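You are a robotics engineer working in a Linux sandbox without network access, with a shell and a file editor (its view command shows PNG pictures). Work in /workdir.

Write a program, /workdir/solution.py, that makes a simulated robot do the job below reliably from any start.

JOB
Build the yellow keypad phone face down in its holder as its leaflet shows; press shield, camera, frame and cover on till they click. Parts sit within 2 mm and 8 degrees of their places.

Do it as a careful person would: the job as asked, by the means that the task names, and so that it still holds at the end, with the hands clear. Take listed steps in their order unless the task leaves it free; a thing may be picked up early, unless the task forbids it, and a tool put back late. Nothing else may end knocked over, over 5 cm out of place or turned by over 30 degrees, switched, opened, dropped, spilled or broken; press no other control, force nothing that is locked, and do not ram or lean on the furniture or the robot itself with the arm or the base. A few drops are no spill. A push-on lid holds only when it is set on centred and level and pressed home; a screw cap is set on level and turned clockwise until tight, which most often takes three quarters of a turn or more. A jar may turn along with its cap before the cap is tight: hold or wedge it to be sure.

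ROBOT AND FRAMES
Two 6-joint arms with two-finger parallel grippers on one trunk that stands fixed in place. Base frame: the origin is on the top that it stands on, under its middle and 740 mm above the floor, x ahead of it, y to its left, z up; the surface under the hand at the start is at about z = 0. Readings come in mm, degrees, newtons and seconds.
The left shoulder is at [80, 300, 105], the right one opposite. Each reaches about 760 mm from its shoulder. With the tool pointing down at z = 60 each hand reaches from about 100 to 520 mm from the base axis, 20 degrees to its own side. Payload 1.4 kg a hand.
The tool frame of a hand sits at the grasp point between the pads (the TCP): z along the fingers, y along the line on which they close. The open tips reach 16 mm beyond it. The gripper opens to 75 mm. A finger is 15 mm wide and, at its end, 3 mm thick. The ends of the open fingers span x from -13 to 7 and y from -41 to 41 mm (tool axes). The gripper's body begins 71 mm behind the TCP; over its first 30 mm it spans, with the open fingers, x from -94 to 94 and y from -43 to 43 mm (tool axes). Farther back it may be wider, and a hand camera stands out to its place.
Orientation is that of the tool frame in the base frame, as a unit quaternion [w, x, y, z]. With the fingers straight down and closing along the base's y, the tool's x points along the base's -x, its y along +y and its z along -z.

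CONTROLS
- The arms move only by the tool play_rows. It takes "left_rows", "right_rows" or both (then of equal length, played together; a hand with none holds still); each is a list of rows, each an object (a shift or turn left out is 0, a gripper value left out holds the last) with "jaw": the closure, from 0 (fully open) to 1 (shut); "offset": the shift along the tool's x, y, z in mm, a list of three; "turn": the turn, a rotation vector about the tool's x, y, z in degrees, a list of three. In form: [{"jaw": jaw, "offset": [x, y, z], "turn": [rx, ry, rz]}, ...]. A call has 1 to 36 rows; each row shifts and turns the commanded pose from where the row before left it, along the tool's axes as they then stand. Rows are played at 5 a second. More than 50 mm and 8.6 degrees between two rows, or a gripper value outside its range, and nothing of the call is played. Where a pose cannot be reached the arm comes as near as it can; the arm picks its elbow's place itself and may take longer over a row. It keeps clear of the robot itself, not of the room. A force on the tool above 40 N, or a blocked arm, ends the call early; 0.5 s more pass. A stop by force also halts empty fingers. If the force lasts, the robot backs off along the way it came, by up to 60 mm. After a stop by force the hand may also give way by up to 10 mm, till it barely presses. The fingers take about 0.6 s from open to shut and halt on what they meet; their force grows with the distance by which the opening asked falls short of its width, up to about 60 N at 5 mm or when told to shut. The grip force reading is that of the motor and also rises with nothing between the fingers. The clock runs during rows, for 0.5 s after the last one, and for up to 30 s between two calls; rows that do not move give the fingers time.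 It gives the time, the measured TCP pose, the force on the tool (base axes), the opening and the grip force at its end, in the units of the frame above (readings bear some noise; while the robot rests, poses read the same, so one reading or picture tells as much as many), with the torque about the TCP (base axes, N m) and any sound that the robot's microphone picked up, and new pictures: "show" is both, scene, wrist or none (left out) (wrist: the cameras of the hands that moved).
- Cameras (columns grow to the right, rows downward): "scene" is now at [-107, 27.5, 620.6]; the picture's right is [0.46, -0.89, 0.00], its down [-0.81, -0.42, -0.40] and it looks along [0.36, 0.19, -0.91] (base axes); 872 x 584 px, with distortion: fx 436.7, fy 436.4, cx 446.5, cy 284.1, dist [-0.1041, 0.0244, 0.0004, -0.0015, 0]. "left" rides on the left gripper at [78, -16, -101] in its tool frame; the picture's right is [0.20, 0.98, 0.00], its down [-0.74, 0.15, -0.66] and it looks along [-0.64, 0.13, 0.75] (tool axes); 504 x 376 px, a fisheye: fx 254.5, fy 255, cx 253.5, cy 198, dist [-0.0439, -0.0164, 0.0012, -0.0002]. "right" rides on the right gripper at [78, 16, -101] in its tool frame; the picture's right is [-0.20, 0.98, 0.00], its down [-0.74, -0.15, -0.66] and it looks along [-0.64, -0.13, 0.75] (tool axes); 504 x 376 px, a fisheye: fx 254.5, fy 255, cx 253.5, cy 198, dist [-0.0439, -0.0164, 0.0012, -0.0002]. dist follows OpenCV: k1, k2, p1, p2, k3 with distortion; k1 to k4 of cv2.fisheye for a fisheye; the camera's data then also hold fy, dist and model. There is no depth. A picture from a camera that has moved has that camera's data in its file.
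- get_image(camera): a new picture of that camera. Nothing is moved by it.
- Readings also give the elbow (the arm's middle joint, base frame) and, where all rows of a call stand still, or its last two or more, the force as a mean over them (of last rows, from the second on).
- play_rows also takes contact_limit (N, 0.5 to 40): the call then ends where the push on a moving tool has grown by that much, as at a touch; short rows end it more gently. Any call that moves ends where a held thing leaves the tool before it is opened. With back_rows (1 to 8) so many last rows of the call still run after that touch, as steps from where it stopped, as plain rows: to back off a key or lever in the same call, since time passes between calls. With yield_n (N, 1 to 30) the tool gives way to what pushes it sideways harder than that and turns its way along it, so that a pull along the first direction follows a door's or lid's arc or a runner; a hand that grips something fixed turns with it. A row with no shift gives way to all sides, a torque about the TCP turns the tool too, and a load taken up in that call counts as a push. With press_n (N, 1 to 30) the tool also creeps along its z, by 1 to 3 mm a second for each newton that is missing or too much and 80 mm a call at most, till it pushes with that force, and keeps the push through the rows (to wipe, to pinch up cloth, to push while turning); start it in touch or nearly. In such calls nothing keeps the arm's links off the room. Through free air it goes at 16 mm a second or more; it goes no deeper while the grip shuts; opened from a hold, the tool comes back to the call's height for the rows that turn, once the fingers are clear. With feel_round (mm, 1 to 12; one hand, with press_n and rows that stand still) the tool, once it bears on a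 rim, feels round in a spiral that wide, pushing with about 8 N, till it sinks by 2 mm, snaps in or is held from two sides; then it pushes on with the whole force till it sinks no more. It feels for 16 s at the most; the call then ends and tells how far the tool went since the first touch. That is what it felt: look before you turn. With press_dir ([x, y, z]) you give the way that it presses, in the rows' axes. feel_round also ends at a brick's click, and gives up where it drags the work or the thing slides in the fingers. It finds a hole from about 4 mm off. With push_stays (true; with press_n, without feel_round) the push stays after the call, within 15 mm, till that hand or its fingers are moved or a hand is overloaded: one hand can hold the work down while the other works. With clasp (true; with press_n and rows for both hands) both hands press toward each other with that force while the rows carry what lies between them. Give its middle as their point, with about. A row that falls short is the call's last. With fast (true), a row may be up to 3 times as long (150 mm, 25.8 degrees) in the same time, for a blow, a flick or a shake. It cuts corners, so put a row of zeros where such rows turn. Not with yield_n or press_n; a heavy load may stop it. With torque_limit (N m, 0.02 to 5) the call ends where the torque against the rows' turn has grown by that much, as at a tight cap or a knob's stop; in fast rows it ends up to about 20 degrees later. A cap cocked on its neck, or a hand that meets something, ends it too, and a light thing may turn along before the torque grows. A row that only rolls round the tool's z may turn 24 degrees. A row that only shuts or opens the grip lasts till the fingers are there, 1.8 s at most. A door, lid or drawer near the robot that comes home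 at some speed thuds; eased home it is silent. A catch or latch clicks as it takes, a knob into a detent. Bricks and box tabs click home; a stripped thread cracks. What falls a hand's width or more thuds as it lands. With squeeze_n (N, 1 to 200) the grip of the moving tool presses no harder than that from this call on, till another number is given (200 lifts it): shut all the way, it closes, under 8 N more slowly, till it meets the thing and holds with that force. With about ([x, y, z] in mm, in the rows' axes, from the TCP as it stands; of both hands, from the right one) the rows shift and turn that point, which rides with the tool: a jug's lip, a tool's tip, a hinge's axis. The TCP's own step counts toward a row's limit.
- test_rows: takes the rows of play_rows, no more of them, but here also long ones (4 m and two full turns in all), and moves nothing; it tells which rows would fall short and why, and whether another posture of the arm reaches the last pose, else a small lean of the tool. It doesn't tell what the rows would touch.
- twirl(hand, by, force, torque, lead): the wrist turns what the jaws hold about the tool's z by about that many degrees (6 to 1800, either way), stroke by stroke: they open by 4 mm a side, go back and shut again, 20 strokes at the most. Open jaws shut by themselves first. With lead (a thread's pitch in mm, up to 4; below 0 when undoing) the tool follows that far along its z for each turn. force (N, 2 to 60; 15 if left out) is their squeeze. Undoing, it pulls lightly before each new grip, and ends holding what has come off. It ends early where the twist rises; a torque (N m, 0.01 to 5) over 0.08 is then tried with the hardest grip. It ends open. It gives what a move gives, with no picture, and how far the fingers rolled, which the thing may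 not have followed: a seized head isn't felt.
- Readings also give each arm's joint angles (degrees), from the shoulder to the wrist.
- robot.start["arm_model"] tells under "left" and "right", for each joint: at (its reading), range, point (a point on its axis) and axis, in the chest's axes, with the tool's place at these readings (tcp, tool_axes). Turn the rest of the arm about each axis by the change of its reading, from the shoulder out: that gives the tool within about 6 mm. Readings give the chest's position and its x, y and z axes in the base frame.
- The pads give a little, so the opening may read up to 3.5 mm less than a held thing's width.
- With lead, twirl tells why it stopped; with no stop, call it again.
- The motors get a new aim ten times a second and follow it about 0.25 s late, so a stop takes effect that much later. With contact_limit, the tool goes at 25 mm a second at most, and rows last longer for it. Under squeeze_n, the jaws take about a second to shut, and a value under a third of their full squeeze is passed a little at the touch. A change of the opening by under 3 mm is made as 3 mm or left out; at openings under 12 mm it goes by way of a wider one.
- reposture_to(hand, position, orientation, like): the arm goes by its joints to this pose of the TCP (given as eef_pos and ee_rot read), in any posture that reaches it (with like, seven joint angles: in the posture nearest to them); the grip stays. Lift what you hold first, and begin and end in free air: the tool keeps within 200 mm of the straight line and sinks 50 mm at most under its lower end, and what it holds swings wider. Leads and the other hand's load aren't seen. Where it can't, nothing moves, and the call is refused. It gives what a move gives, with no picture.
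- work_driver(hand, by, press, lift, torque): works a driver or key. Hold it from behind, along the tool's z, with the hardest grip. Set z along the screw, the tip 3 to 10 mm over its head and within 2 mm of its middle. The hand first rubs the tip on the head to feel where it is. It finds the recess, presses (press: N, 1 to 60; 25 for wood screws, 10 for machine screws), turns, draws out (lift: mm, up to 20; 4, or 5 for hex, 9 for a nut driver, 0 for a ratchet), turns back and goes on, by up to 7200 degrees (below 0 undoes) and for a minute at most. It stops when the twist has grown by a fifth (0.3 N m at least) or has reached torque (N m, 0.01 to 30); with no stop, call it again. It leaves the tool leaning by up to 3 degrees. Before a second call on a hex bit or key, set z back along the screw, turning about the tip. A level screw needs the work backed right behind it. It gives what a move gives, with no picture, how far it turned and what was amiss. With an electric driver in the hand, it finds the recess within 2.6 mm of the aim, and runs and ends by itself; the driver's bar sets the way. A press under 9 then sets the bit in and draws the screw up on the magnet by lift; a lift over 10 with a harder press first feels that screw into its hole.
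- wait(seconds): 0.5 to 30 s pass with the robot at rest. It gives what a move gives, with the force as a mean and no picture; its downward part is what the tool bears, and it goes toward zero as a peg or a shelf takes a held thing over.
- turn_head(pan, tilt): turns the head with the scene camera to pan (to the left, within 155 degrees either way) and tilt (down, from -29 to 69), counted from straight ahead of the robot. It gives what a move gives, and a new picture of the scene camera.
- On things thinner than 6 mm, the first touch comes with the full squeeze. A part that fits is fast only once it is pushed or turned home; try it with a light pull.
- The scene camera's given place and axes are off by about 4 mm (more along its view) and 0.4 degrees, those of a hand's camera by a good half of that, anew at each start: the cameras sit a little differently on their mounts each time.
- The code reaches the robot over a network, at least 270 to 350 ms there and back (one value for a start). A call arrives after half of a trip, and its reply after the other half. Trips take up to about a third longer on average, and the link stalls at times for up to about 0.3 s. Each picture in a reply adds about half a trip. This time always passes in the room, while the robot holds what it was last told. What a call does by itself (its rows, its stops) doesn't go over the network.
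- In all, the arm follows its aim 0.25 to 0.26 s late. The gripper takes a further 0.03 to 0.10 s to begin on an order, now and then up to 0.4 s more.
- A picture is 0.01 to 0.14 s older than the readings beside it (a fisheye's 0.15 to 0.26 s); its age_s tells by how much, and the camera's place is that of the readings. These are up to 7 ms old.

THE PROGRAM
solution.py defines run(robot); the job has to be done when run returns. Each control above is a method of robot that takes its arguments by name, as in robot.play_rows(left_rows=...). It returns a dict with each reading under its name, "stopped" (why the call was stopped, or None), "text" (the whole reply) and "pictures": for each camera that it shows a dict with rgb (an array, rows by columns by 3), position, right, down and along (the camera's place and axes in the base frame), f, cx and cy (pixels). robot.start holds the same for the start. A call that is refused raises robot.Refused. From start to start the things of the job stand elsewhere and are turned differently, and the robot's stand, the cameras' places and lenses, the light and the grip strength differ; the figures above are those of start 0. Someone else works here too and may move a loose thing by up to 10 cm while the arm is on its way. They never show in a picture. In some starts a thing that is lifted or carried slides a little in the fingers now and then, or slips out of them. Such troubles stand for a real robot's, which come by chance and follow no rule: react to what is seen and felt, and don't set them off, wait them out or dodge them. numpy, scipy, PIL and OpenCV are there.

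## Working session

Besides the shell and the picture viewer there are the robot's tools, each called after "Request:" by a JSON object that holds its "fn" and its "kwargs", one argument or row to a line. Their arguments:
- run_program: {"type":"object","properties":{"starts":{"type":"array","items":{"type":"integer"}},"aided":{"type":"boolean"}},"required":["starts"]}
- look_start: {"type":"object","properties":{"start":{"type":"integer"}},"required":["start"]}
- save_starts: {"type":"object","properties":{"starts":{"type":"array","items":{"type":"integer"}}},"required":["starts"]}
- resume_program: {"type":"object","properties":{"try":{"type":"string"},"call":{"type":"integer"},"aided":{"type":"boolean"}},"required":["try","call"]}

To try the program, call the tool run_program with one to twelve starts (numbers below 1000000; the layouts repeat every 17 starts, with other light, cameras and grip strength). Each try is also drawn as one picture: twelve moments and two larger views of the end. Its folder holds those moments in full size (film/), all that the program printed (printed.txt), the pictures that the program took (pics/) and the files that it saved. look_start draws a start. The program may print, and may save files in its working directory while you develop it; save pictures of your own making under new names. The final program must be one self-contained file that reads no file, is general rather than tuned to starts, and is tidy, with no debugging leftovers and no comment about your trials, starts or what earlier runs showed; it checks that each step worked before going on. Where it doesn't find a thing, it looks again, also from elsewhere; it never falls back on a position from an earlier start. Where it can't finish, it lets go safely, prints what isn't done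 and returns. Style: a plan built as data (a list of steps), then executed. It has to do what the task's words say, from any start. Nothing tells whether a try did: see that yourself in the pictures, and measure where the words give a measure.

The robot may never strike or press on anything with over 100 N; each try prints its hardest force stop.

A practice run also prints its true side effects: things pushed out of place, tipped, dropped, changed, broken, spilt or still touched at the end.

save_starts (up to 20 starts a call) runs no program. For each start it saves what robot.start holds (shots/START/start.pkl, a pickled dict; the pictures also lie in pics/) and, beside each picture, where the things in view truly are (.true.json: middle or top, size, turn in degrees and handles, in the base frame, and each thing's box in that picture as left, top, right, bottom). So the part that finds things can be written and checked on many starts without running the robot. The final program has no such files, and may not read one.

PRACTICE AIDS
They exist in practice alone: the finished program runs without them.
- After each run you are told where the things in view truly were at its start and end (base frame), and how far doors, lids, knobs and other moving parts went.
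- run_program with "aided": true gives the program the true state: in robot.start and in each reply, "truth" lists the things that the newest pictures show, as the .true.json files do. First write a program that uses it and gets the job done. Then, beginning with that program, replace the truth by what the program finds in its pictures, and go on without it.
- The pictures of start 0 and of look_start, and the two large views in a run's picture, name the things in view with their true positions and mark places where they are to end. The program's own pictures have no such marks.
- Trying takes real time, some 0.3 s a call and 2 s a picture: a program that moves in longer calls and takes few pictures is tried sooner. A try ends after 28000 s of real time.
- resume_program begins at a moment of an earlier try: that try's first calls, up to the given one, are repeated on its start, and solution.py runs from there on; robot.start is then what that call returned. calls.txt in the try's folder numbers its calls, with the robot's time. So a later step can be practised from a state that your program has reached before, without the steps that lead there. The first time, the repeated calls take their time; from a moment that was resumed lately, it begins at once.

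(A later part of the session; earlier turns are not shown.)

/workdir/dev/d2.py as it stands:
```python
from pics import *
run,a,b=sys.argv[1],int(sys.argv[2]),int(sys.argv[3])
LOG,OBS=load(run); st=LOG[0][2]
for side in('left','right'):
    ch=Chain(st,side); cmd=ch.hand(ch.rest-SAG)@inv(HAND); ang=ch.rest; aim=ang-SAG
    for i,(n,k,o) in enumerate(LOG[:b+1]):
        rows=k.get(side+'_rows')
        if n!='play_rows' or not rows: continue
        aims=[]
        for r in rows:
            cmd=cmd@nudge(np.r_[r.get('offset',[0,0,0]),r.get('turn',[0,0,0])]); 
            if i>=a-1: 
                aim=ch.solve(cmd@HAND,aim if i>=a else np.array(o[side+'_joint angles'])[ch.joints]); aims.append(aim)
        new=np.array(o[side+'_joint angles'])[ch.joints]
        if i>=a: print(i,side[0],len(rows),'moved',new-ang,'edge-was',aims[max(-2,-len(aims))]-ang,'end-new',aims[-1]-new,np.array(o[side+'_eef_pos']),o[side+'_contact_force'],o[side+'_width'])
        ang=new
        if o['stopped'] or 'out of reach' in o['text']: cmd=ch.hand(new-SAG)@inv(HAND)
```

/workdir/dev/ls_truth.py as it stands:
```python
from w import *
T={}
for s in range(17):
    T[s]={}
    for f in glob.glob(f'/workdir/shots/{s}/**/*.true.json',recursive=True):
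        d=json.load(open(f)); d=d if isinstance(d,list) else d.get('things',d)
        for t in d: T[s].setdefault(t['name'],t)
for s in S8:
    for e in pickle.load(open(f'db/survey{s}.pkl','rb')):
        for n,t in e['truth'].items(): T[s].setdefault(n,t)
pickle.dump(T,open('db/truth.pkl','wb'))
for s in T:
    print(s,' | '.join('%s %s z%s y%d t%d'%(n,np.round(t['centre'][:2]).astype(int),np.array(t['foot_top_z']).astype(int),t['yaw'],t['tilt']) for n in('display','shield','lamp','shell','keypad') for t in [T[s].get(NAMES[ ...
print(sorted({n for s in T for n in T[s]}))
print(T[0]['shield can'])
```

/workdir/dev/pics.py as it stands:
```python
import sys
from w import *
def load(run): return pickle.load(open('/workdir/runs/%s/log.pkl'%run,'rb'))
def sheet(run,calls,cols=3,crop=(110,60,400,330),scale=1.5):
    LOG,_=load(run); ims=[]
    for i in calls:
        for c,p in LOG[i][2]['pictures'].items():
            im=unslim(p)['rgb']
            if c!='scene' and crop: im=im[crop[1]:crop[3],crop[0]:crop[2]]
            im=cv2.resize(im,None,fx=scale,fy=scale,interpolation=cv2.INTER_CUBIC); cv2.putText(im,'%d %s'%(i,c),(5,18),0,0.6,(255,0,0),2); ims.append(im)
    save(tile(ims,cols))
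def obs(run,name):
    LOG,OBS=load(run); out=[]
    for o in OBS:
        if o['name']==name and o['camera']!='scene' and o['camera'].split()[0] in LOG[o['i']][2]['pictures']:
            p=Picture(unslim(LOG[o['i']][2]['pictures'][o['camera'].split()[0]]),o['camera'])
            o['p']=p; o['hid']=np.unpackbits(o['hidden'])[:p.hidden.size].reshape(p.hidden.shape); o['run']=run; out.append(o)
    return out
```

```bash
cd /workdir/dev; cat > fr.py <<'E'
import pickle,numpy as np,glob,sys
np.set_printoptions(linewidth=200,suppress=True,precision=2)
for f in sorted(glob.glob('../runs/%s_*/fr.pkl'%sys.argv[1])):
  R=pickle.load(open(f,'rb'))
  for p in dict.fromkeys(r[0] for r in R):
    for mode in(True,False):
        E=[r for r in R if r[0]==p and r[1]==mode]; A=np.array([r[2] for r in E]); Q=np.array([r[3] for r in E])
        out=[]
        for j in range(6):
            best=None
            for b in np.arange(-1,1,0.02):
                for d in np.arange(0,1.6,0.02):
                    pred=np.clip(Q[:-1,j],A[1:,j]+b-d,A[1:,j]+b+d); e=np.sqrt(np.mean((pred-Q[1:,j])**2))
                    if best is None or e<best[0]: best=(e,b,d)
            out.append('e%.2f b%5.2f d%.2f'%best)
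        print(f[8:18],p,int(mode),' | '.join(out),' t %.1f wall %.1f'%(np.mean([r[5] for r in E]),np.mean([r[6] for r in E])))
E
python fr.py 025
```

```text
025_start1 379 1 e0.10 b-0.06 d0.30 | e0.24 b 0.10 d0.98 | e0.47 b 0.36 d0.44 | e0.41 b-0.14 d0.30 | e0.11 b-0.02 d0.42 | e0.14 b 0.02 d0.44  t 1.8 wall 1.5
025_start1 379 0 e0.12 b 0.04 d0.22 | e0.26 b-0.04 d0.94 | e0.36 b 0.24 d0.28 | e0.25 b 0.06 d0.16 | e0.06 b 0.02 d0.42 | e0.09 b 0.06 d0.34  t 1.4 wall 1.4
025_start1 300 1 e0.10 b 0.04 d0.26 | e0.14 b 0.00 d0.76 | e0.16 b 0.12 d0.54 | e0.16 b 0.04 d0.34 | e0.11 b-0.04 d0.44 | e0.13 b 0.06 d0.40  t 1.6 wall 1.4
025_start1 300 0 e0.13 b-0.12 d0.28 | e0.10 b-0.04 d0.74 | e0.09 b 0.20 d0.54 | e0.12 b 0.08 d0.34 | e0.08 b-0.10 d0.18 | e0.08 b-0.08 d0.44  t 1.5 wall 1.2
025_start1 450 1 e0.11 b 0.02 d0.28 | e0.17 b 0.08 d0.96 | e0.21 b 0.40 d0.66 | e0.25 b 0.00 d0.48 | e0.13 b 0.02 d0.42 | e0.12 b 0.04 d0.36  t 1.7 wall 1.3
025_start1 450 0 e0.07 b 0.00 d0.22 | e0.10 b 0.20 d1.20 | e0.11 b 0.22 d0.42 | e0.15 b 0.04 d0.36 | e0.12 b-0.06 d0.42 | e0.14 b 0.02 d0.42  t 1.5 wall 1.4
025_start3 379 1 e0.09 b-0.02 d0.24 | e0.21 b 0.12 d0.96 | e0.25 b 0.34 d0.30 | e0.22 b-0.02 d0.16 | e0.10 b-0.08 d0.38 | e0.11 b 0.06 d0.38  t 1.8 wall 1.5
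025_start3 379 0 e0.10 b-0.02 d0.20 | e0.09 b 0.18 d1.14 | e0.21 b 0.16 d0.34 | e0.14 b 0.06 d0.36 | e0.11 b-0.08 d0.32 | e0.12 b 0.06 d0.36  t 1.5 wall 1.3
025_start3 300 1 e0.10 b-0.02 d0.20 | e0.12 b 0.06 d0.60 | e0.12 b 0.12 d0.38 | e0.16 b 0.08 d0.38 | e0.11 b 0.04 d0.34 | e0.12 b 0.04 d0.36  t 1.7 wall 1.5
025_start3 300 0 e0.10 b 0.02 d0.16 | e0.09 b 0.08 d0.64 | e0.11 b 0.02 d0.46 | e0.09 b 0.18 d0.42 | e0.09 b 0.10 d0.30 | e0.14 b 0.08 d0.32  t 1.5 wall 1.2
025_start3 450 1 e0.07 b-0.02 d0.18 | e0.09 b 0.04 d0.90 | e0.16 b 0.22 d0.50 | e0.17 b 0.04 d0.42 | e0.12 b 0.00 d0.32 | e0.11 b 0.04 d0.40  t 1.8 wall 1.4
025_start3 450 0 e0.08 b 0.04 d0.16 | e0.06 b-0.52 d1.58 | e0.14 b 0.20 d0.52 | e0.21 b 0.04 d0.56 | e0.12 b-0.04 d0.30 | e0.09 b 0.06 d0.32  t 1.5 wall 1.7
```

```bash
cd /workdir/dev; python - <<'E'
import pickle,numpy as np
np.set_printoptions(linewidth=220,suppress=True,precision=2)
R=pickle.load(open('../runs/025_start1/fr.pkl','rb'))
E=[r for r in R if r[0]==379]
for a,r in zip(E,E[1:]):
    print(int(r[1]),'daim',(r[2]-a[2])[1:4],'aim-was',(r[2]-a[3])[1:4],'moved',(r[3]-a[3])[1:4],'end-aim',(r[3]-r[2])[1:4],r[4])
print(E[5][7])
E
```

```text
1 daim [1.92 1.45 2.06] aim-was [0.68 1.85 1.49] moved [0.42 0.83 2.28] end-aim [-0.25 -1.02  0.78] [-3.2, -1.0, 0.1]
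1 daim [0.18 0.31 0.06] aim-was [ 0.43  1.33 -0.72] moved [ 0.04  0.72 -0.5 ] end-aim [-0.39 -0.6   0.22] [-0.1, 1.2, 1.8]
1 daim [ 0.96 -0.25 -0.47] aim-was [ 1.35  0.36 -0.69] moved [ 0.99  0.08 -0.02] end-aim [-0.36 -0.28  0.67] [-1.1, -1.4, 0.0]
1 daim [-4.54  0.    1.99] aim-was [-4.19  0.28  1.32] moved [-2.91  0.4   1.12] end-aim [ 1.27  0.13 -0.2 ] [2.3, 1.6, -0.9]
1 daim [-0.16  0.09  0.12] aim-was [-1.44 -0.04  0.31] moved [-0.19  0.    0.1 ] end-aim [ 1.24  0.04 -0.22] [2.0, 0.7, 0.1]
1 daim [ 2.72 -0.98 -2.59] aim-was [ 1.47 -1.02 -2.37] moved [ 1.03 -1.2  -1.52] end-aim [-0.44 -0.18  0.85] [-3.3, -2.0, -0.3]
1 daim [-0.33  1.23  1.33] aim-was [0.12 1.41 0.48] moved [0.  1.2 0.4] end-aim [-0.12 -0.21 -0.08] [0.7, 1.3, 1.0]
1 daim [-0.61  0.47  0.33] aim-was [-0.49  0.68  0.42] moved [-0.03  0.82  0.05] end-aim [ 0.46  0.15 -0.36] [1.7, 3.2, 1.0]
1 daim [ 1.69 -1.28 -3.15] aim-was [ 1.23 -1.43 -2.78] moved [ 0.34 -0.72 -2.75] end-aim [-0.89  0.71  0.04] [-0.9, -1.0, 0.3]
1 daim [-0.41 -0.32  2.  ] aim-was [ 0.48 -1.02  1.97] moved [ 0.01 -0.07  0.82] end-aim [-0.47  0.95 -1.15] [-0.4, 1.9, 0.8]
1 daim [-0.42  0.17 -0.04] aim-was [ 0.05 -0.78  1.1 ] moved [ 0.   -0.11  0.89] end-aim [-0.05  0.67 -0.22] [-1.2, -2.1, -1.6]
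1 daim [-0.16  0.64  1.61] aim-was [-0.1  -0.03  1.82] moved [-0.02  0.23  1.25] end-aim [ 0.09  0.25 -0.58] [1.3, 3.8, -0.3]
1 daim [ 2.48 -1.4  -2.57] aim-was [ 2.39 -1.66 -1.99] moved [ 1.68 -0.74 -1.83] end-aim [-0.71  0.92  0.16] [-3.5, -2.4, -1.0]
1 daim [ 0.12 -0.06 -0.56] aim-was [ 0.82 -0.98 -0.72] moved [ 0.09 -0.33 -0.43] end-aim [-0.73  0.65  0.29] [-2.5, -2.2, -0.3]
1 daim [-1.3   0.94  2.03] aim-was [-0.56  0.28  1.73] moved [-0.03  0.82  1.45] end-aim [ 0.53  0.53 -0.28] [0.0, 0.0, -1.1]
1 daim [-0.04  0.51 -0.87] aim-was [-0.57 -0.03 -0.59] moved [ 0.04 -0.08 -0.31] end-aim [ 0.61 -0.05  0.28] [1.9, 1.4, 0.3]
1 daim [0.08 0.28 0.33] aim-was [-0.53  0.34  0.05] moved [-0.03  0.66 -0.22] end-aim [ 0.51  0.33 -0.28] [1.4, -0.2, -0.6]
1 daim [-0.5  -1.6  -1.68] aim-was [-1.   -1.93 -1.41] moved [-0.2  -1.73 -0.93] end-aim [0.8  0.2  0.47] [-1.3, -1.7, -1.1]
1 daim [-0.69  0.2   2.48] aim-was [-1.49 -0.    2.01] moved [-0.47 -0.05  1.54] end-aim [ 1.01 -0.05 -0.47] [2.9, 2.2, 1.1]
1 daim [-0.    0.07  0.01] aim-was [-1.02  0.12  0.48] moved [-0.35  0.55 -0.07] end-aim [ 0.66  0.43 -0.55] [2.3, 1.7, 0.5]
1 daim [-2.18 -0.1  -1.16] aim-was [-2.84 -0.53 -0.61] moved [-2.13  0.26 -0.62] end-aim [ 0.71  0.79 -0.02] [-0.4, 0.5, -0.9]
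1 daim [ 1.6  -0.06 -0.95] aim-was [ 0.89 -0.85 -0.94] moved [ 0.07  0.34 -1.43] end-aim [-0.82  1.19 -0.49] [1.1, 2.0, 1.1]
1 daim [-0.17 -0.44  0.12] aim-was [ 0.65 -1.63  0.61] moved [ 0.   -0.05  0.03] end-aim [-0.65  1.58 -0.58] [-1.5, -1.0, -0.9]
1 daim [1.12 1.12 2.19] aim-was [ 1.77 -0.46  2.77] moved [0.24 1.02 1.5 ] end-aim [-1.52  1.48 -1.27] [-0.3, 0.1, 0.5]
1 daim [-2.22  0.76 -1.68] aim-was [-0.7  -0.72 -0.41] moved [-0.11  0.15 -0.55] end-aim [ 0.58  0.88 -0.14] [-0.3, -1.7, -0.2]
1 daim [ 0.04 -0.55 -0.25] aim-was [-0.54 -1.43 -0.1 ] moved [-0.16 -0.17 -0.13] end-aim [ 0.39  1.26 -0.02] [-1.0, -0.9, -1.3]
1 daim [ 4.44 -1.23 -0.29] aim-was [ 4.05 -2.48 -0.27] moved [ 2.74 -0.92 -0.85] end-aim [-1.31  1.57 -0.58] [-1.1, -1.1, 0.0]
1 daim [-1.93  1.25  0.86] aim-was [-0.62 -0.32  1.44] moved [-0.18  0.76  0.86] end-aim [ 0.43  1.08 -0.58] [-0.7, 0.1, -0.6]
1 daim [-0.01 -0.11  0.09] aim-was [-0.45 -1.2   0.67] moved [ 0.01 -0.24  0.15] end-aim [ 0.46  0.96 -0.52] [0.5, 0.0, 0.0]
1 daim [-0.92 -0.14 -0.65] aim-was [-1.38 -1.1  -0.13] moved [-0.19 -0.6   0.09] end-aim [1.2  0.5  0.22] [0.7, 1.2, -0.5]
1 daim [-0.22 -1.11  1.07] aim-was [-1.41 -1.61  0.85] moved [-0.7 -0.7  0.4] end-aim [ 0.71  0.9  -0.45] [1.0, -0.3, -1.9]
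1 daim [-0.9  -0.11 -0.09] aim-was [-1.61 -1.01  0.36] moved [-0.24 -0.88  0.55] end-aim [1.37 0.13 0.19] [0.3, -0.9, -1.3]
1 daim [ 3.54  1.85 -1.87] aim-was [ 2.17  1.72 -2.06] moved [ 1.28  1.46 -1.53] end-aim [-0.89 -0.25  0.53] [-1.7, -1.8, -1.1]
0 daim [-1.82 -0.07 -0.09] aim-was [-0.93  0.19 -0.62] moved [-0.06 -0.09 -0.02] end-aim [ 0.86 -0.28  0.6 ] [2.8, -0.1, 0.6]
0 daim [-0.93 -1.78  1.49] aim-was [-1.8  -1.5   0.89] moved [-0.71 -0.97  0.95] end-aim [1.09 0.53 0.06] [-1.2, -0.7, -0.9]
0 daim [-0.24  0.17 -0.29] aim-was [-1.33 -0.36 -0.35] moved [-0.61  0.17 -0.53] end-aim [ 0.71  0.53 -0.18] [3.4, 3.0, 0.7]
0 daim [-0.7   0.93 -0.12] aim-was [-1.42  0.4   0.06] moved [-0.67  0.62 -0.  ] end-aim [ 0.75  0.21 -0.06] [3.2, 3.2, 1.2]
0 daim [2.41 0.8  0.69] aim-was [1.67 0.58 0.75] moved [0.27 1.47 0.18] end-aim [-1.39  0.89 -0.57] [-2.2, -1.4, 0.1]
0 daim [-0.06 -0.1  -0.65] aim-was [ 1.33 -0.99 -0.08] moved [ 0.63 -0.47  0.01] end-aim [-0.7   0.52  0.1 ] [-3.6, -3.2, -1.3]
0 daim [-2.37 -1.99 -0.28] aim-was [-1.67 -2.51 -0.37] moved [-1.11 -1.68 -0.47] end-aim [ 0.56  0.83 -0.09] [1.2, 2.7, 0.0]
0 daim [1.6  1.42 3.19] aim-was [1.04 0.59 3.28] moved [ 0.26 -0.01  3.52] end-aim [-0.78 -0.59  0.24] [-0.8, -0.7, 1.5]
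0 daim [-0.18 -0.18 -0.02] aim-was [ 0.6   0.41 -0.26] moved [0.21 0.   0.1 ] end-aim [-0.4  -0.41  0.35] [-2.1, -1.6, -0.3]
0 daim [-1.18  1.3  -0.88] aim-was [-0.79  1.71 -1.23] moved [-0.03  1.36 -0.72] end-aim [ 0.76 -0.35  0.51] [1.1, 1.0, 0.8]
0 daim [ 2.29 -1.06 -0.35] aim-was [ 1.53 -0.71 -0.85] moved [ 0.5  -0.47 -0.44] end-aim [-1.03  0.24  0.41] [-2.2, -1.0, 0.3]
0 daim [-0.43  0.31  0.1 ] aim-was [ 0.6   0.07 -0.32] moved [-0.01 -0.02 -0.02] end-aim [-0.61 -0.09  0.3 ] [0.2, -0.4, 0.9]
0 daim [-2.67 -0.22 -0.56] aim-was [-2.06 -0.13 -0.86] moved [-0.61  0.03 -0.46] end-aim [1.45 0.16 0.4 ] [0.4, 1.1, -0.8]
0 daim [ 2.06  0.29 -2.31] aim-was [ 0.6   0.14 -2.72] moved [ 0.06  0.16 -2.62] end-aim [-0.54  0.02  0.1 ] [1.3, 0.7, 1.3]
time: 18.4
left_eef_pos: [234.6, 480.2, 168.8]
left_ee_rot: [0.198, -0.373, 0.902, 0.09]
left_contact_force: [-0.3, -0.5, 0.4]
left_mean force: [0.23, 0.51, 0.35]
left_wrist_torque: [0.02, 0.02, 0.03]
left_width: 74.9
left_grasp_force: 0.1
left_joint angles: [-45.4, -17.3, 0.0, 110.1, 62.1, 90.7, -0.6]
left_elbow: [18.7, 258.1, 356.9]
right_eef_pos: [362.7, -12.1, 82.1]
right_ee_rot: [0.007, -0.366, 0.931, 0.015]
right_contact_force: [2.0, 0.7, 0.1]
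right_mean force: [1.85, 1.83, -0.4]
right_wrist_torque: [0.01, -0.04, 0.03]
right_width: 74.9
right_grasp_force: 0.0
right_joint angles: [43.0, 44.6, 0.0, 52.3, 81.7, 88.7, 0.1]
right_elbow: [209.9, -160.0, 292.9]
right joints allow a turn about the tool's z of: [120.0, -120.0]
chest position: [0.1, 0.1, 105.0]
chest axes: [[1.0, 0.0, 0.0], [0.0, 1.0, 0.0], [0.0, 0.0, 1.0]]
head pan, tilt: [5.1, 50.8]
```

```bash
cd /workdir/dev; python - <<'E'
import pickle,numpy as np,glob
R=pickle.load(open('../runs/023_start1/fr.pkl','rb'))
f=lambda v,k=100:' '.join('%4d'%round(k*x) for x in v)
for t in dict.fromkeys(r[0] for r in R):
    E=[r for r in R if r[0]==t]; c=[r for r in R if r[0][:3]==t[:3]][0][1]; print(t)
    for k in(0,1,2,3,4): print(' j%d '%k,f([r[1][k]-c[k] for r in E]))
E
cd ../runs/020_start1;  grep -v "   see" lines.txt | grep -v scout | grep -E "lined|down|=====|RESULT|TROUBLE" | cut -c1-170 | head -60
```

```text
379 zero
 j0     0    1    4    4    4    4    5    5
 j1     0    0    0    0    0    0   -1   -1
 j2     0    1    1    1    1    1    1    1
 j3     0    1    1    1    1    1    2    2
 j4     0    0    8    8    8    8    8    8
379 z.02
 j0     4    4    4    4    4    5    5    5    5    5    4    4    4    4    4    5
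 j1    -1    0   -3   -3   -3   -3   -3   -3   -3   -3   -3   -3   -3   -3   -3   -3
 j2     2    2    8    8    8    9    9    9    9    9    9    9    9    9    9   10
 j3     3    3   -1   -1   -1    0    0    0    0    0    1    1    1    1    1    3
 j4     8    8    8    8    8    8    8    8    8    8    8    8    8    8    8    8
379 z.3
 j0     0    0    0    0    0    0    0   -3   -4   -4   -1   -2   -2    1    1    1
 j1    -2   -2   -2   -2   -2   -2   -2   -5   -5   -6   -1   -1   -1   -1   -1   -1
 j2     9    9    9    9    9    9    9   15   14   14   32   31   31   30   31   31
 j3     1    1    1    1    1    1    1   10    9    9   -6   -8   -8  -10   -9   -9
 j4    10   10   10   10   10   10   10    7    8    8   10   11   11    9   10   10
379 rz.1
 j0     1    1    0    0   -2   -1   -6   -6   -6   -5    1    3    3    3   -1    2
 j1    -3   -3   -5   -5   -8   -8   -7   -7   -7   -7   -8   -9   -9   -9   -8   -9
 j2    34   34   41   41   45   45   43   43   43   44   45   44   44   45   41   45
 j3   -10  -10  -13  -13   -6   -6   -8   -8   -8   -7    5   -6   -5   -4    0   -4
 j4    10   10   10   10   11   11    8    8    8    8   10    9    9    9    7    9
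379 z.3 lim
 j0     3    3    3    3    3    7    7    7    7    7    4    4    5    5   -1   -1
 j1   -10  -10  -10  -10  -10  -11  -11  -11  -11  -11  -11  -11  -12  -12  -12  -12
 j2    45   45   45   45   44   43   43   43   43   43   43   43   43   43   43   43
 j3    -3   -3   -3   -3   -5   -5   -5   -5   -5   -5   -5   -5   -5   -5   -4   -4
 j4     9    9    9    9    9   17   17   17   17   17   19   19   18   18   20   20
379 z.3x4
 j0     3    3    4   -3    0    0    4    5    5    5    5    6    1   -3   -5    3
 j1   -10  -10  -10  -11  -11  -11   -9  -10  -10  -15  -16  -19  -16  -16  -15  -15
 j2    41   41   43   43   43   45   86   86   86   54   53   74   66   57   53   54
 j3    -9   -9   -6   -6  -15  -13  -23  -21  -21   -8   -9  -25  -25  -14  -22  -19
 j4    19   19   19   17   20   20   19   18   18   18   18   18   16   17   18   19
300 zero
 j0     0   -1    0    0   -1   -1   -1   -1
 j1     0    0   -4   -4   -4   -4   -7   -8
 j2     0    0    4    4    6    6    9   10
 j3     0    1   -2   -2    0    0   -3   -1
 j4     0    1    0    0    1    1    1    1
300 z.02
 j0    -1   -1   -2   -2   -1   -1   -2   -2   -4   -4   -5   -5   -4   -4   -4   -4
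 j1    -8   -9   -9   -9   -9  -12  -16  -16  -17  -17  -18  -18  -18  -18  -20  -20
 j2    10   11   12   12   12   15   19   19   19   19   20   20   20   20   20   20
 j3    -1    0    0    0    1   -2   -5   -5   -3   -3   -2   -2   -1   -1    0    0
 j4     1    0    1    1    1    1    1    1    2    2    3    3    2    2    2    2
300 z.3
 j0    -5   -5   -5   -5   -5   -5  -11   -2   -2   -2   -2   -9   -8   -8   -8   -8
 j1   -19  -23  -20  -22  -25  -25  -27  -28  -28  -29  -29  -26  -29  -29  -29  -30
 j2    22   22   21   21   23   23   23   22   22   21   21   18   20   20   20   19
 j3     1    4    1    2   -2   -2    0   -1   -1    0    0    5   -1   -1   -1    0
 j4     3    3    3    3    3    3    0    1    1    1    1    0   -1   -1   -1   -1
300 rz.1
 j0    -8   -8   -7   -8   -6   -8   -8   -9   -8   -2   -3   -3   -4   -4   -4   -4
 j1   -30  -30  -29  -30  -30  -32  -29  -33  -37  -36  -38  -38  -38  -38  -38  -39
 j2    19   19   16   15   14   16   12   14   17   17   16   16   15   15   15   15
 j3     0   -1    5    5    5    8   11    8    3    3    4    4    3    3    3    4
 j4    -1   -1   -2   -1   -2   -1   -1   -1   -1    1    2    2    2    2    2    2
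300 z.3 lim
 j0    -1    1    1    1   -8   -1   -1   -1   -3   -3   -3   -3  -10   -2   -2   -2
 j1   -37  -40  -40  -40  -39  -41  -41  -41  -40  -40  -40  -40  -41  -41  -41  -44
 j2    14   16   16   16   15   15   15   15   13   13   13   13   12   12   12   15
 j3     2    5    5    5    3    5    5    5    3    3    3    3    3    3    3    0
 j4     1    0    0    0   -1    1    1    1    2    2    2    2    0    1    1    1
300 z.3x4
 j0    -9  -10   -7   -9   -2   -9  -11  -11   -3  -12    0   -9    0   -2   -1    8
 j1   -45  -45  -49  -48  -47  -49  -47  -47  -48  -48  -49  -50  -52  -50  -50  -48
 j2    16   16   21   19   19   17   17   17   20   19   19   17   20   14   16   10
 j3     1    1  -10   -3  -13   -4   -6   -6  -12   -2  -12   -3   -9    5   -4    8
 j4    -1    0   -2   -1    1   -1    1    1    2    1    0   -1    0    1    1    1
[0] ===== survey
[7] ===== take_stock
[12] ===== gauge_fingers
[34] ===== fit shell
[43]   lined [ 0.61  0.79  7.43  0.49 -0.58  0.25] 0
[44]   down  [ 0.07 -0.41  0.35 -0.3   0.11  0.1 ] [ 0.07 -0.41] True [-3.3, 2.8, 0.8] [[345.0, -30.0, 27.0], [22.0, 31.0], -90.0, 0]
[50] RESULT shell [ 0.06 -0.33  0.25 -0.14  0.1   0.03] 3 [[345.0, -30.0, 27.0], [22.0, 31.0], -90.0, 0]
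[50] ===== fit earpiece
[67]   lined [-0.63  0.78  7.6   1.17 -0.21  0.16] 3
[68]   down  [ 0.28 -0.1   0.52  0.5  -0.81  0.16] [ 0.28 -0.1 ] True [-2.0, -2.0, 1.8] [[399.0, -30.0, 28.0], [25.0, 30.0], -90.0, 4]
[74] RESULT earpiece [ 0.29  0.38  0.22  3.77 -0.67 -0.29] 3 [[401.0, -30.0, 25.0], [24.0, 27.0], -90.0, 0]
[74] ===== fit keypad
[92]   lined [-1.92  1.22 12.04  0.56  1.77 -0.18] 5
[93]   down  [-0.64  0.17  1.32 -0.45  0.25 -0.17] [-0.64  0.17] True [-0.9, -1.3, 2.9] [[313.0, -29.0, 26.0], [23.0, 29.0], -90.0, 1]
[99] RESULT keypad [-0.55  0.11  0.71  0.01  1.54 -0.19] 3 [[313.0, -29.0, 26.0], [22.0, 29.0], -90.0, 2]
[99] ===== fit display
[125]   lined [ 1.47  2.1  11.35  1.28 -1.29  0.08] 7
[126]   down  [ 1.58  0.47  3.61  0.65 -0.45  0.02] [1.18 3.06] False [-1.5, 1.3, 2.3] [[366.0, -31.0, 29.0], [26.0, 33.0], -90.0, 3]
[129]   lined [ 0.81  0.95  7.77  1.23 -0.55  0.12] 2
[130]   down  [0.33 0.64 1.1  0.96 0.13 0.19] [0.33 0.64] True [-0.6, 1.2, 3.9] [[367.0, -30.0, 26.0], [23.0, 29.0], -90.0, 2]
[136] RESULT display [ 0.3  -0.22  0.4   0.29  0.32  0.06] 3 [[366.0, -30.0, 25.0], [24.0, 27.0], -90.0, 0]
[136] ===== check shell earpiece keypad display
[139] RESULT shell [-0.05 -0.13  0.09 -0.09 -0.22 -0.16] 3 [[345.0, -30.0, 27.0], [22.0, 31.0], -90.0, 0]
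[139] RESULT earpiece [-0.14  0.44  0.45  8.93  0.93  0.06] 3 [[401.0, -30.0, 25.0], [24.0, 27.0], -90.0, 0]
[139] RESULT keypad [-0.24 -0.02 -0.08  0.04  0.19  0.08] 3 [[313.0, -30.0, 25.0], [22.0, 27.0], -90.0, 0]
[139] RESULT display [ 0.11 -0.36  0.44 -0.1  -0.13  0.15] 3 [[366.0, -30.0, 25.0], [24.0, 27.0], -90.0, 0]
[139] ===== fit board
[158]   lined [ 1.    1.01  8.88  0.67 -0.4  -0.12] 7
[159]   down  [ 0.49  0.4   0.61  0.18  0.42 -0.09] [0.49 0.4 ] True [-1.2, 1.7, 3.1] [[345.0, -31.0, 31.0], [28.0, 34.0], -90.0, 1]
[165] RESULT board [ 0.23  0.46 -0.34 -0.18  0.14 -0.07] 3 [[345.0, -30.0, 29.0], [28.0, 31.0], -90.0, 0]
[165] ===== fit camera
[184]   lined [-1.88  0.81  7.    1.39  0.82  0.2 ] 7
[185]   down  [-0.22  0.14  0.51  0.57  0.21  0.06] [-0.22  0.14] True [-0.5, -1.8, 2.9] [[397.0, -30.0, 33.0], [30.0, 35.0], -90.0, 1]
[191] RESULT camera [-0.39 -0.39  1.13 -2.11  0.06 -1.84] 3 [[397.0, -30.0, 32.0], [30.0, 34.0], -90.0, 0]
[191] ===== press camera
[199] ===== fit shield
[215]   lined [ 0.97 -1.13  9.61 -0.83 -1.04  0.03] 2
[216]   down  [-0.4   0.54  0.91  0.22 -0.06  0.  ] [-0.4   0.54] True [-1.3, 0.1, 3.4] [[377.0, -38.0, 32.0], [30.0, 34.0], 90.0, 0]
[222] RESULT shield [-0.3   0.26  1.48 -1.43 -0.56 -0.04] 3 [[378.0, -38.0, 32.0], [30.0, 34.0], 90.0, 0]
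[222] ===== press shield
[230] ===== fit motor
[242]   lined [-0.85  0.75  8.99  1.2   0.58  0.11] 4
[243]   down  [-0.54  0.22  1.84  0.47 -0.13  0.17] [-0.51  0.37] False [-2.0, -1.1, 1.8] [[378.0, -14.0, 33.0], [30.0, 35.0], -90.0, 0]
[252]   lined [-0.93  2.08  6.24  0.94  0.36  0.2 ] 7
[253]   down  [-1.18  2.09  3.44  0.71  0.07  0.09] [-0.93  3.32] False [-0.4, -0.1, 0.0] [[380.0, -13.0, 34.0], [31.0, 37.0], -90.0, 0]
[259]   lined [-0.21  0.46  4.31  0.56  0.14  0.07] 5
[260]   down  [-0.3   0.63  2.1   0.29 -0.16  0.04] [-0.23  0.96] False [-2.6, -1.1, 1.1] [[378.0, -14.0, 33.0], [30.0, 35.0], -90.0, 1]
[262]   lined [-0.66 -0.12  5.55  0.27  0.91  0.02] 1
[263]   down  [-1.28  0.73  5.07  0.21  0.74  0.02] [-0.85  3.01] False [0.2, -0.4, 0.5] [[378.0, -13.0, 36.0], [33.0, 38.0], -90.0, 1]
[272]   lined [-0.87  1.35 12.65  0.75  0.85 -0.1 ] 7
[273]   down  [-0.26  0.05  3.58 -0.19 -0.15 -0.07] [0.01 1.33] False [-2.2, -2.1, -0.5] [[378.0, -14.0, 34.0], [31.0, 37.0], -90.0, 1]
[279] RESULT motor [ 0.53  0.01  1.42  1.38 -0.79 -0.85] 3 [[378.0, -15.0, 31.0], [29.0, 34.0], -91.0, 0]
[290] TROUBLE the fingers did not close on the motor
[296] RESULT motor [ 0.3   0.28  1.41  0.38 -1.77 -0.29] 3 [[379.0, -15.0, 31.0], [29.0, 34.0], -91.0, 0]
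[311]   lined [-1.04  0.58  8.5   0.63  1.05  0.04] 0
[312]   down  [-0.16 -0.77  2.76 -0.44  0.25  0.08] [-0.02 -0.02] False [-0.8, -1.4, 1.4] [[377.0, -14.0, 32.0], [29.0, 35.0], -90.0, 3]
[320]   lined [-0.82  0.81  9.36  0.24  0.85 -0.1 ] 7
[321]   down  [-0.72  0.62  3.62 -0.61  0.16 -0.1 ] [-0.45  1.92] False [-3.9, -2.5, 0.6] [[379.0, -13.0, 33.0], [30.0, 36.0], -90.0, 3]
[325]   lined [-1.1   1.3   8.92  0.87  0.98 -0.06] 3
[326]   down  [-1.44  1.78  4.23  0.29  0.56 -0.05] [-1.11  3.53] False [-0.4, -1.3, 4.2] [[380.0, -13.0, 34.0], [31.0, 36.0], -90.0, 2]
```

```bash
cd /workdir/dev; python ls_truth.py | cut -c1-200; python -c "
from pics import *
sheet('020_start0',[540,545,551,552,553,554,574,575,593,594,609,610],cols=4,crop=(170,110,350,260),scale=2.2)"
```

```text
0 display [162 165] z[0 4] y-85 t0 | shield [425 242] z[0 4] y-6 t0 | lamp [457 -27] z[ 6 10] y88 t0 | shell [295 276] z[13 22] y-74 t0 | keypad [273  41] z[13 18] y-87 t0
1 display [455 -30] z[ 0 12] y-140 t12 | shield [230  27] z[0 4] y141 t0 | lamp [ 347 -212] z[ 6 10] y-12 t0 | shell [387  94] z[13 22] y-84 t0 | keypad [ 184 -143] z[13 18] y-94 t0
2 display [500 -19] z[ 0 20] y174 t23 | shield [118  17] z[0 4] y-123 t0 | lamp [512 253] z[0 4] y-177 t0 | shell [331 293] z[13 22] y-77 t0 | keypad [275  70] z[13 18] y-90 t0
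3 display [182 -55] z[0 4] y-36 t0 | shield [ 211 -121] z[0 4] y-55 t0 | lamp [ 205 -221] z[0 4] y-97 t0 | shell [370 -18] z[13 22] y-88 t0 | keypad [ 277 -243] z[13 18] y-91 t0
4 display [ 135 -206] z[ 0 10] y100 t6 | shield [ 483 -122] z[0 4] y33 t0 | lamp [485 -22] z[0 4] y-89 t0 | shell [368  91] z[13 22] y-92 t0 | keypad [ 202 -132] z[13 18] y-87 t0
5 display [ 125 -135] z[0 4] y-56 t0 | shield [ 252 -270] z[ 6 10] y86 t0 | lamp [ 189 -299] z[0 4] y-135 t0 | shell [218  36] z[13 22] y-100 t0 | keypad [ 264 -170] z[13 18] y-90 t0
6 display [ 122 -184] z[0 4] y-43 t0 | shield [ 483 -332] z[ 6 10] y-36 t0 | lamp [408   9] z[ 6 10] y17 t0 | shell [416 -39] z[13 22] y-92 t0 | keypad [ 283 -230] z[13 18] y-91 t0
7 display [180 -50] z[0 4] y91 t0 | shield [496  28] z[0 4] y4 t0 | lamp [446   8] z[0 4] y-40 t0 | shell [302 115] z[13 22] y-70 t0 | keypad [ 275 -130] z[13 18] y-90 t0
8 display [ 374 -263] z[ 6 23] y117 t12 | shield [ 471 -354] z[ 4 19] y1 t30 | lamp [ 489 -120] z[0 4] y-32 t0 | shell [259 -18] z[13 22] y-79 t0 | keypad [ 290 -231] z[13 18] y-98 t0
9 display [224  34] z[0 4] y-152 t0 | shield [486 -42] z[0 4] y74 t0 | lamp [445 -80] z[0 4] y87 t0 | shell [411  99] z[13 22] y-86 t0 | keypad [ 174 -121] z[13 18] y-93 t0
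10 display [156 266] z[0 4] y23 t0 | shield [122  89] z[0 4] y2 t0 | lamp [228 -54] z[ 6 10] y-1 t0 | shell [324 299] z[13 22] y-100 t0 | keypad [265  42] z[13 18] y-88 t0
11 display [480 -18] z[0 4] y47 t0 | shield [241 109] z[0 4] y115 t0 | lamp [186 -78] z[0 4] y144 t0 | shell [386 108] z[13 22] y-84 t0 | keypad [ 277 -144] z[13 18] y-82 t0
12 display [ 414 -402] z[0 4] y174 t0 | shield [445 -92] z[0 4] y-63 t0 | lamp [ 169 -113] z[0 4] y22 t0 | shell [248  -8] z[13 22] y-87 t0 | keypad [ 275 -230] z[13 18] y-90 t0
13 display [466 289] z[0 4] y165 t0 | shield [ 406 -118] z[0 4] y31 t0 | lamp [290  19] z[ 6 10] y-111 t0 | shell [295 268] z[13 22] y-86 t0 | keypad [204  52] z[13 18] y-86 t0
14 display [407  33] z[0 4] y-98 t0 | shield [ 416 -377] z[0 4] y-29 t0 | lamp [ 439 -347] z[0 8] y151 t90 | shell [214  11] z[13 22] y-101 t0 | keypad [ 277 -222] z[13 18] y-95 t0
15 display [ 164 -205] z[0 4] y-173 t0 | shield [388 -77] z[0 4] y13 t0 | shell [256 -31] z[13 22] y-93 t0 | keypad [ 288 -230] z[13 18] y-91 t0
16 display [ 390 -301] z[0 4] y111 t0 | shield [226  48] z[0 4] y112 t0 | lamp [288  29] z[0 4] y-23 t0 | shell [367  93] z[13 22] y-94 t0 | keypad [ 275 -130] z[13 18] y-90 t0
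['adapter ring', 'battery cover', 'blue earpiece', 'circuit board', 'clamp nut', 'collar', 'dimmer knob', 'display module', 'front shell', 'green battery', 'housing rack', 'inner frame', 'keypad phone
{'name': 'shield can', 'centre': [425.0, 242.0, 2.0], 'size': [26.0, 18.0, 4.0], 'yaw': -6.0, 'tilt': 0, 'foot_top_z': [0.0, 4.0], 'box': [468, 126, 484, 141]}
```

View /workdir/tmp/a.png

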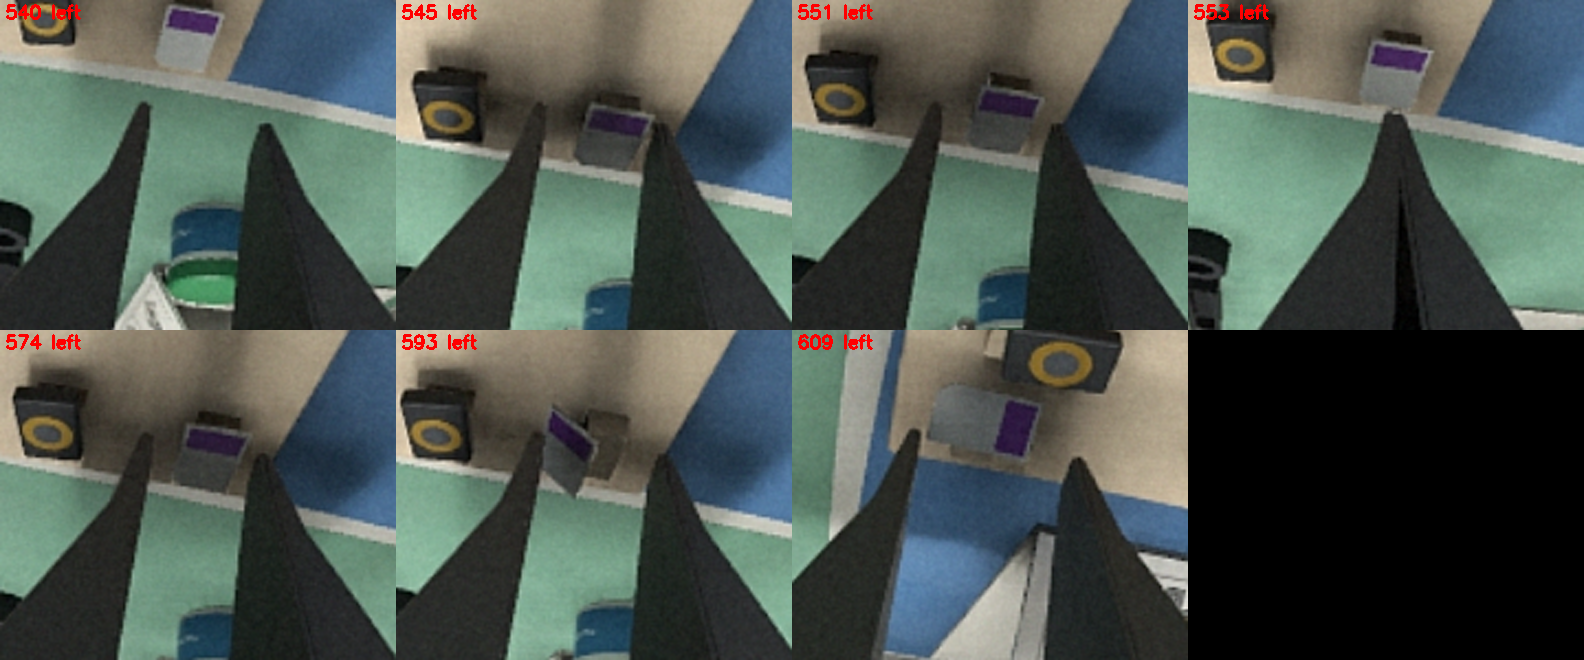

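```bash
cd /workdir/dev; python d2.py 020_start0 540 553 | cut -c1-230;  python d2.py 020_start0 563 575 | cut -c1-230; cat d3.py
```

```text
540 l 13 moved [ 16.9  28.6 -46.4   1.1 -15.5  -8.7] edge-was [ 17.04  29.63 -46.07   0.7  -15.8   -9.02] end-new [ 0.13  0.21  0.24 -0.35 -0.31 -0.34] [487.3 -34.3  69.6] [3.3, -1.4, 0.1] 26.9
541 l 5 moved [ 0.2  2.5  0.  -0.2 -0.1 -0.3] edge-was [ 0.7   3.42 -0.05 -0.53 -0.47 -0.76] end-new [ 0.04  0.12 -0.07  0.03 -0.1   0.01] [485.5 -35.1  47.4] [1.8, -1.7, 0.4] 26.9
542 l 7 moved [ 0.   0.8  0.3 -0.3 -0.3  0. ] edge-was [-0.03  2.02 -0.06 -0.53 -0.61  0.02] end-new [-0.03  0.47 -0.38  0.19 -0.    0.01] [484.3 -35.7  39.1] [-5.3, 3.2, -1.6] 26.9
543 l 6 moved [0.  0.1 0.4 0.  0.  0. ] edge-was [ 0.    1.43 -0.03  0.11 -0.01  0.02] end-new [ 0.01  0.64 -0.51  0.15 -0.    0.02] [482.7 -34.6  35.6] [-0.9, -0.3, -0.2] 26.9
544 l 6 moved [ 0.1 -0.4  1.6 -1.1  0.1  0. ] edge-was [ 0.01  1.06  0.03 -0.77 -0.01  0.03] end-new [-0.09  0.75 -1.56  0.71 -0.1   0.03] [482.1 -34.3  31.9] [-2.5, 1.9, -0.8] 26.9
545 l 6 moved [ 0.  -0.7  0.4 -0.2  0.   0. ] edge-was [-0.04  0.76  0.03 -0.39  0.01  0.03] end-new [-0.04  0.8  -0.42  0.05  0.01  0.02] [482.4 -34.9  35.9] [-4.6, 3.6, -0.9] 26.9
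546 l 4 moved [ 0.   0.3  0.6 -0.7  0.   0. ] edge-was [-0.01  0.77 -0.1  -0.5   0.    0.02] end-new [-0.01  0.44 -0.66  0.46  0.    0.02] [482.2 -35.4  31.1] [-2.3, 0.3, 0.0] 26.9
547 l 6 moved [ 0.  -0.1 -0.7  0.4 -0.1  0. ] edge-was [ 0.04  0.72  0.02 -0.25 -0.02  0.03] end-new [ 0.04  0.2   0.6  -0.38  0.09  0.03] [483.  -35.9  35.3] [-5.0, 2.9, -0.9] 26.9
548 l 6 moved [ 0.   0.6 -0.6  0.1  0.2  0. ] edge-was [ 0.01  0.81  0.04 -0.64 -0.01  0.03] end-new [-0.   -0.41  0.54 -0.26 -0.2   0.02] [484.  -36.5  33.5] [2.8, -2.8, -0.5] 26.9
549 l 6 moved [ 0.  -0.9 -0.3  0.4 -0.1  0. ] edge-was [ 0.05  0.16 -0.01 -0.04 -0.02  0.03] end-new [ 0.05  0.42  0.25 -0.41  0.08  0.02] [484.4 -36.7  42.4] [-2.5, 2.7, -0.2] 26.9
550 l 7 moved [ 0.   0.5  0.3 -0.2  0.   0. ] edge-was [ 0.01  1.52 -0.08 -0.   -0.    0.02] end-new [ 0.01  0.35 -0.36  0.19 -0.01  0.02] [483.9 -36.2  36.5] [-2.9, 1.7, 0.1] 26.9
551 l 6 moved [ 0.  -0.3  0.3  0.1  0.   0. ] edge-was [ 0.01  1.15  0.   -0.07  0.    0.02] end-new [-0.    0.81 -0.34 -0.15 -0.01  0.01] [482.9 -35.6  37.7] [-1.3, 1.0, -0.2] 26.9
552 l 2 moved [ 0.   0.1 -0.3 -0.1  0.   0. ] edge-was [-0.    0.81 -0.34 -0.15 -0.01  0.01] end-new [-0.    0.71 -0.04 -0.05 -0.01  0.01] [483.8 -36.4  38.2] [-0.7, 0.7, 0.3] 14.0
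553 l 5 moved [ 0.  -1.5  0.   0.3  0.   0. ] edge-was [ 0.03 -2.92 -0.03 -0.03 -0.01  0.03] end-new [ 0.02 -0.75 -0.06 -0.3  -0.01  0.03] [484.1 -36.9  51.7] [-0.2, 0.1, -0.4] 0.0
563 l 7 moved [ -1.7   9.4 -13.5   7.  -15.4  -7.9] edge-was [ -2.25   9.89 -13.14   6.92 -15.9   -8.24] end-new [-0.09 -0.3   0.6  -0.38 -0.21  0.16] [487.2 -38.1  67.6] [-0.4, 0.1, -0.7] 47.0
564 l 5 moved [ 0.1  2.6 -0.8  0.6 -0.2  0.2] edge-was [ 0.41  3.16 -0.76  0.52 -0.69  0.87] end-new [-0.11 -0.2   0.36 -0.42 -0.14  0.17] [485.1 -37.4  47.3] [4.8, -4.9, 1.2] 25.8
565 l 7 moved [-0.1  2.3 -1.6  0.8 -0.1  0. ] edge-was [-0.13  1.82  0.38 -0.35 -0.12  0.09] end-new [-0.04 -1.16  1.87 -1.09 -0.02  0.08] [485.5 -37.   34.4] [2.7, -1.6, 0.2] 25.8
566 l 6 moved [-0.2 -0.2 -1.8  0.9  0.   0. ] edge-was [-0.12 -0.18  0.24 -0.36 -0.12  0.08] end-new [ 0.07 -0.69  2.03 -1.25 -0.12  0.08] [488.3 -37.5  44.4] [5.3, -3.4, 1.7] 25.8
567 l 7 moved [ 0.1  1.3 -1.1  1.  -0.6  0. ] edge-was [-0.06  0.81  0.31  0.48 -0.99  0.09] end-new [-0.17 -1.15  1.34 -0.8  -0.03  0.08] [485.2 -38.   37.8] [5.6, -4.8, -0.3] 25.8
568 l 6 moved [ 0.2 -1.   0.4 -0.2  0.4  0.1] edge-was [-0.11 -0.18  0.32 -0.03  0.5   0.09] end-new [-0.31  0.16 -0.13  0.04 -0.24 -0.02] [485.4 -39.   44.6] [4.4, -2.4, 0.9] 25.8
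569 l 7 moved [-0.1 -0.1  1.  -0.5  0.   0. ] edge-was [-0.11  1.09  0.29 -0.37 -0.14  0.08] end-new [-0.02  0.53 -0.73  0.15 -0.14  0.08] [484.8 -37.8  40.5] [-1.6, 0.5, -0.6] 25.8
570 l 6 moved [ 0.   0.1  0.5 -0.3  0.   0. ] edge-was [-0.09  1.03  0.26 -0.34 -0.15  0.08] end-new [-0.08  0.25 -0.22 -0.05 -0.14  0.09] [484.3 -36.8  37.6] [-0.1, -0.1, -0.6] 25.8
571 l 4 moved [ 0.1 -0.4  0.9 -0.5  0.   0. ] edge-was [-0.13  0.06  0.35 -0.81 -0.13  0.09] end-new [-0.23  0.49 -0.62  0.05 -0.13  0.1 ] [483.8 -37.5  37.6] [-6.7, 3.1, 0.2] 25.8
572 l 6 moved [-0.2  0.5 -0.6  0.1  0.3 -0.1] edge-was [-0.14  0.83  0.3  -0.27  0.67  0.08] end-new [ 0.06 -0.32  0.88 -0.35  0.08  0.18] [485.9 -36.4  36.2] [6.4, -4.6, -0.1] 25.8
573 l 4 moved [ 0.1 -0.1  0.6 -0.5  0.   0.1] edge-was [-0.07 -0.14  0.25 -0.65 -0.08  0.09] end-new [-0.17 -0.07 -0.29  0.03 -0.08 -0.01] [485.1 -36.4  33.1] [-3.2, 2.3, -0.6] 25.8
574 l 6 moved [ 0.  -0.8  0.5  0.3  0.   0.1] edge-was [-0.13  0.17  0.31 -0.06 -0.06  0.1 ] end-new [-0.12  0.28 -0.13 -0.39 -0.06 -0.  ] [483.7 -35.6  37.8] [-3.4, 2.6, 0.1] 25.8
575 l 2 moved [ 0.   0.1 -0.9  0.2  0.   0. ] edge-was [-0.12  0.28 -0.13 -0.39 -0.06 -0.  ] end-new [-0.12  0.18  0.77 -0.59 -0.06 -0.  ] [485.8 -37.1  41.5] [4.3, -3.0, 3.7] 0.0
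from pics import *
import multiprocessing as mp
def job(run):
    LOG,OBS=load(run); st=LOG[0][2]; out=[]
    for side in('left','right'):
        ch=Chain(st,side); cmd=ch.hand(ch.rest-SAG)@inv(HAND); ang=ch.rest; t0=0
        for i,(n,k,o) in enumerate(LOG):
            rows=k.get(side+'_rows')
            if n!='play_rows' or not rows: continue
            cs=[]
            for r in rows: cmd=cmd@nudge(np.r_[r.get('offset',[0,0,0]),r.get('turn',[0,0,0])]); cs.append(cmd)
            new=np.array(o[side+'_joint angles'])[ch.joints]
            miss = carry(HAND @ inv(ch.hand(new)), o[side + "_eef_pos"]); new = new + np.linalg.pinv(ch.jacobian(new, inv(HAND))[:3]) @ miss
            aims=[ch.solve(c@HAND,new) for c in cs[-7:]]
            if all(a is not None for a in aims): out.append(dict(run=run,side=side,i=i,was=ang,new=new,aims=np.array(aims),n=len(rows),pos=np.array(o[side+'_eef_pos']),f=o[side+'_contact_force'],t=o['time'],dt=o['time']-t0,jaw='jaw' in rows[0],stopped=o['stopped']))
            ang=new; t0=o['time']
            if o['stopped'] or 'out of reach' in o['text']: break
    return out
if __name__=='__main__':
    with mp.Pool(2) as P: D=sum(P.map(job,[f'020_start{s}' for s in(0,1,2,8,14)],1),[])
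    pickle.dump(D,open('db/drives.pkl','wb')); print(len(D))
    LOG,_=load('020_start1'); print(LOG[237][1],LOG[237][2]['text'],LOG[238][1])
```

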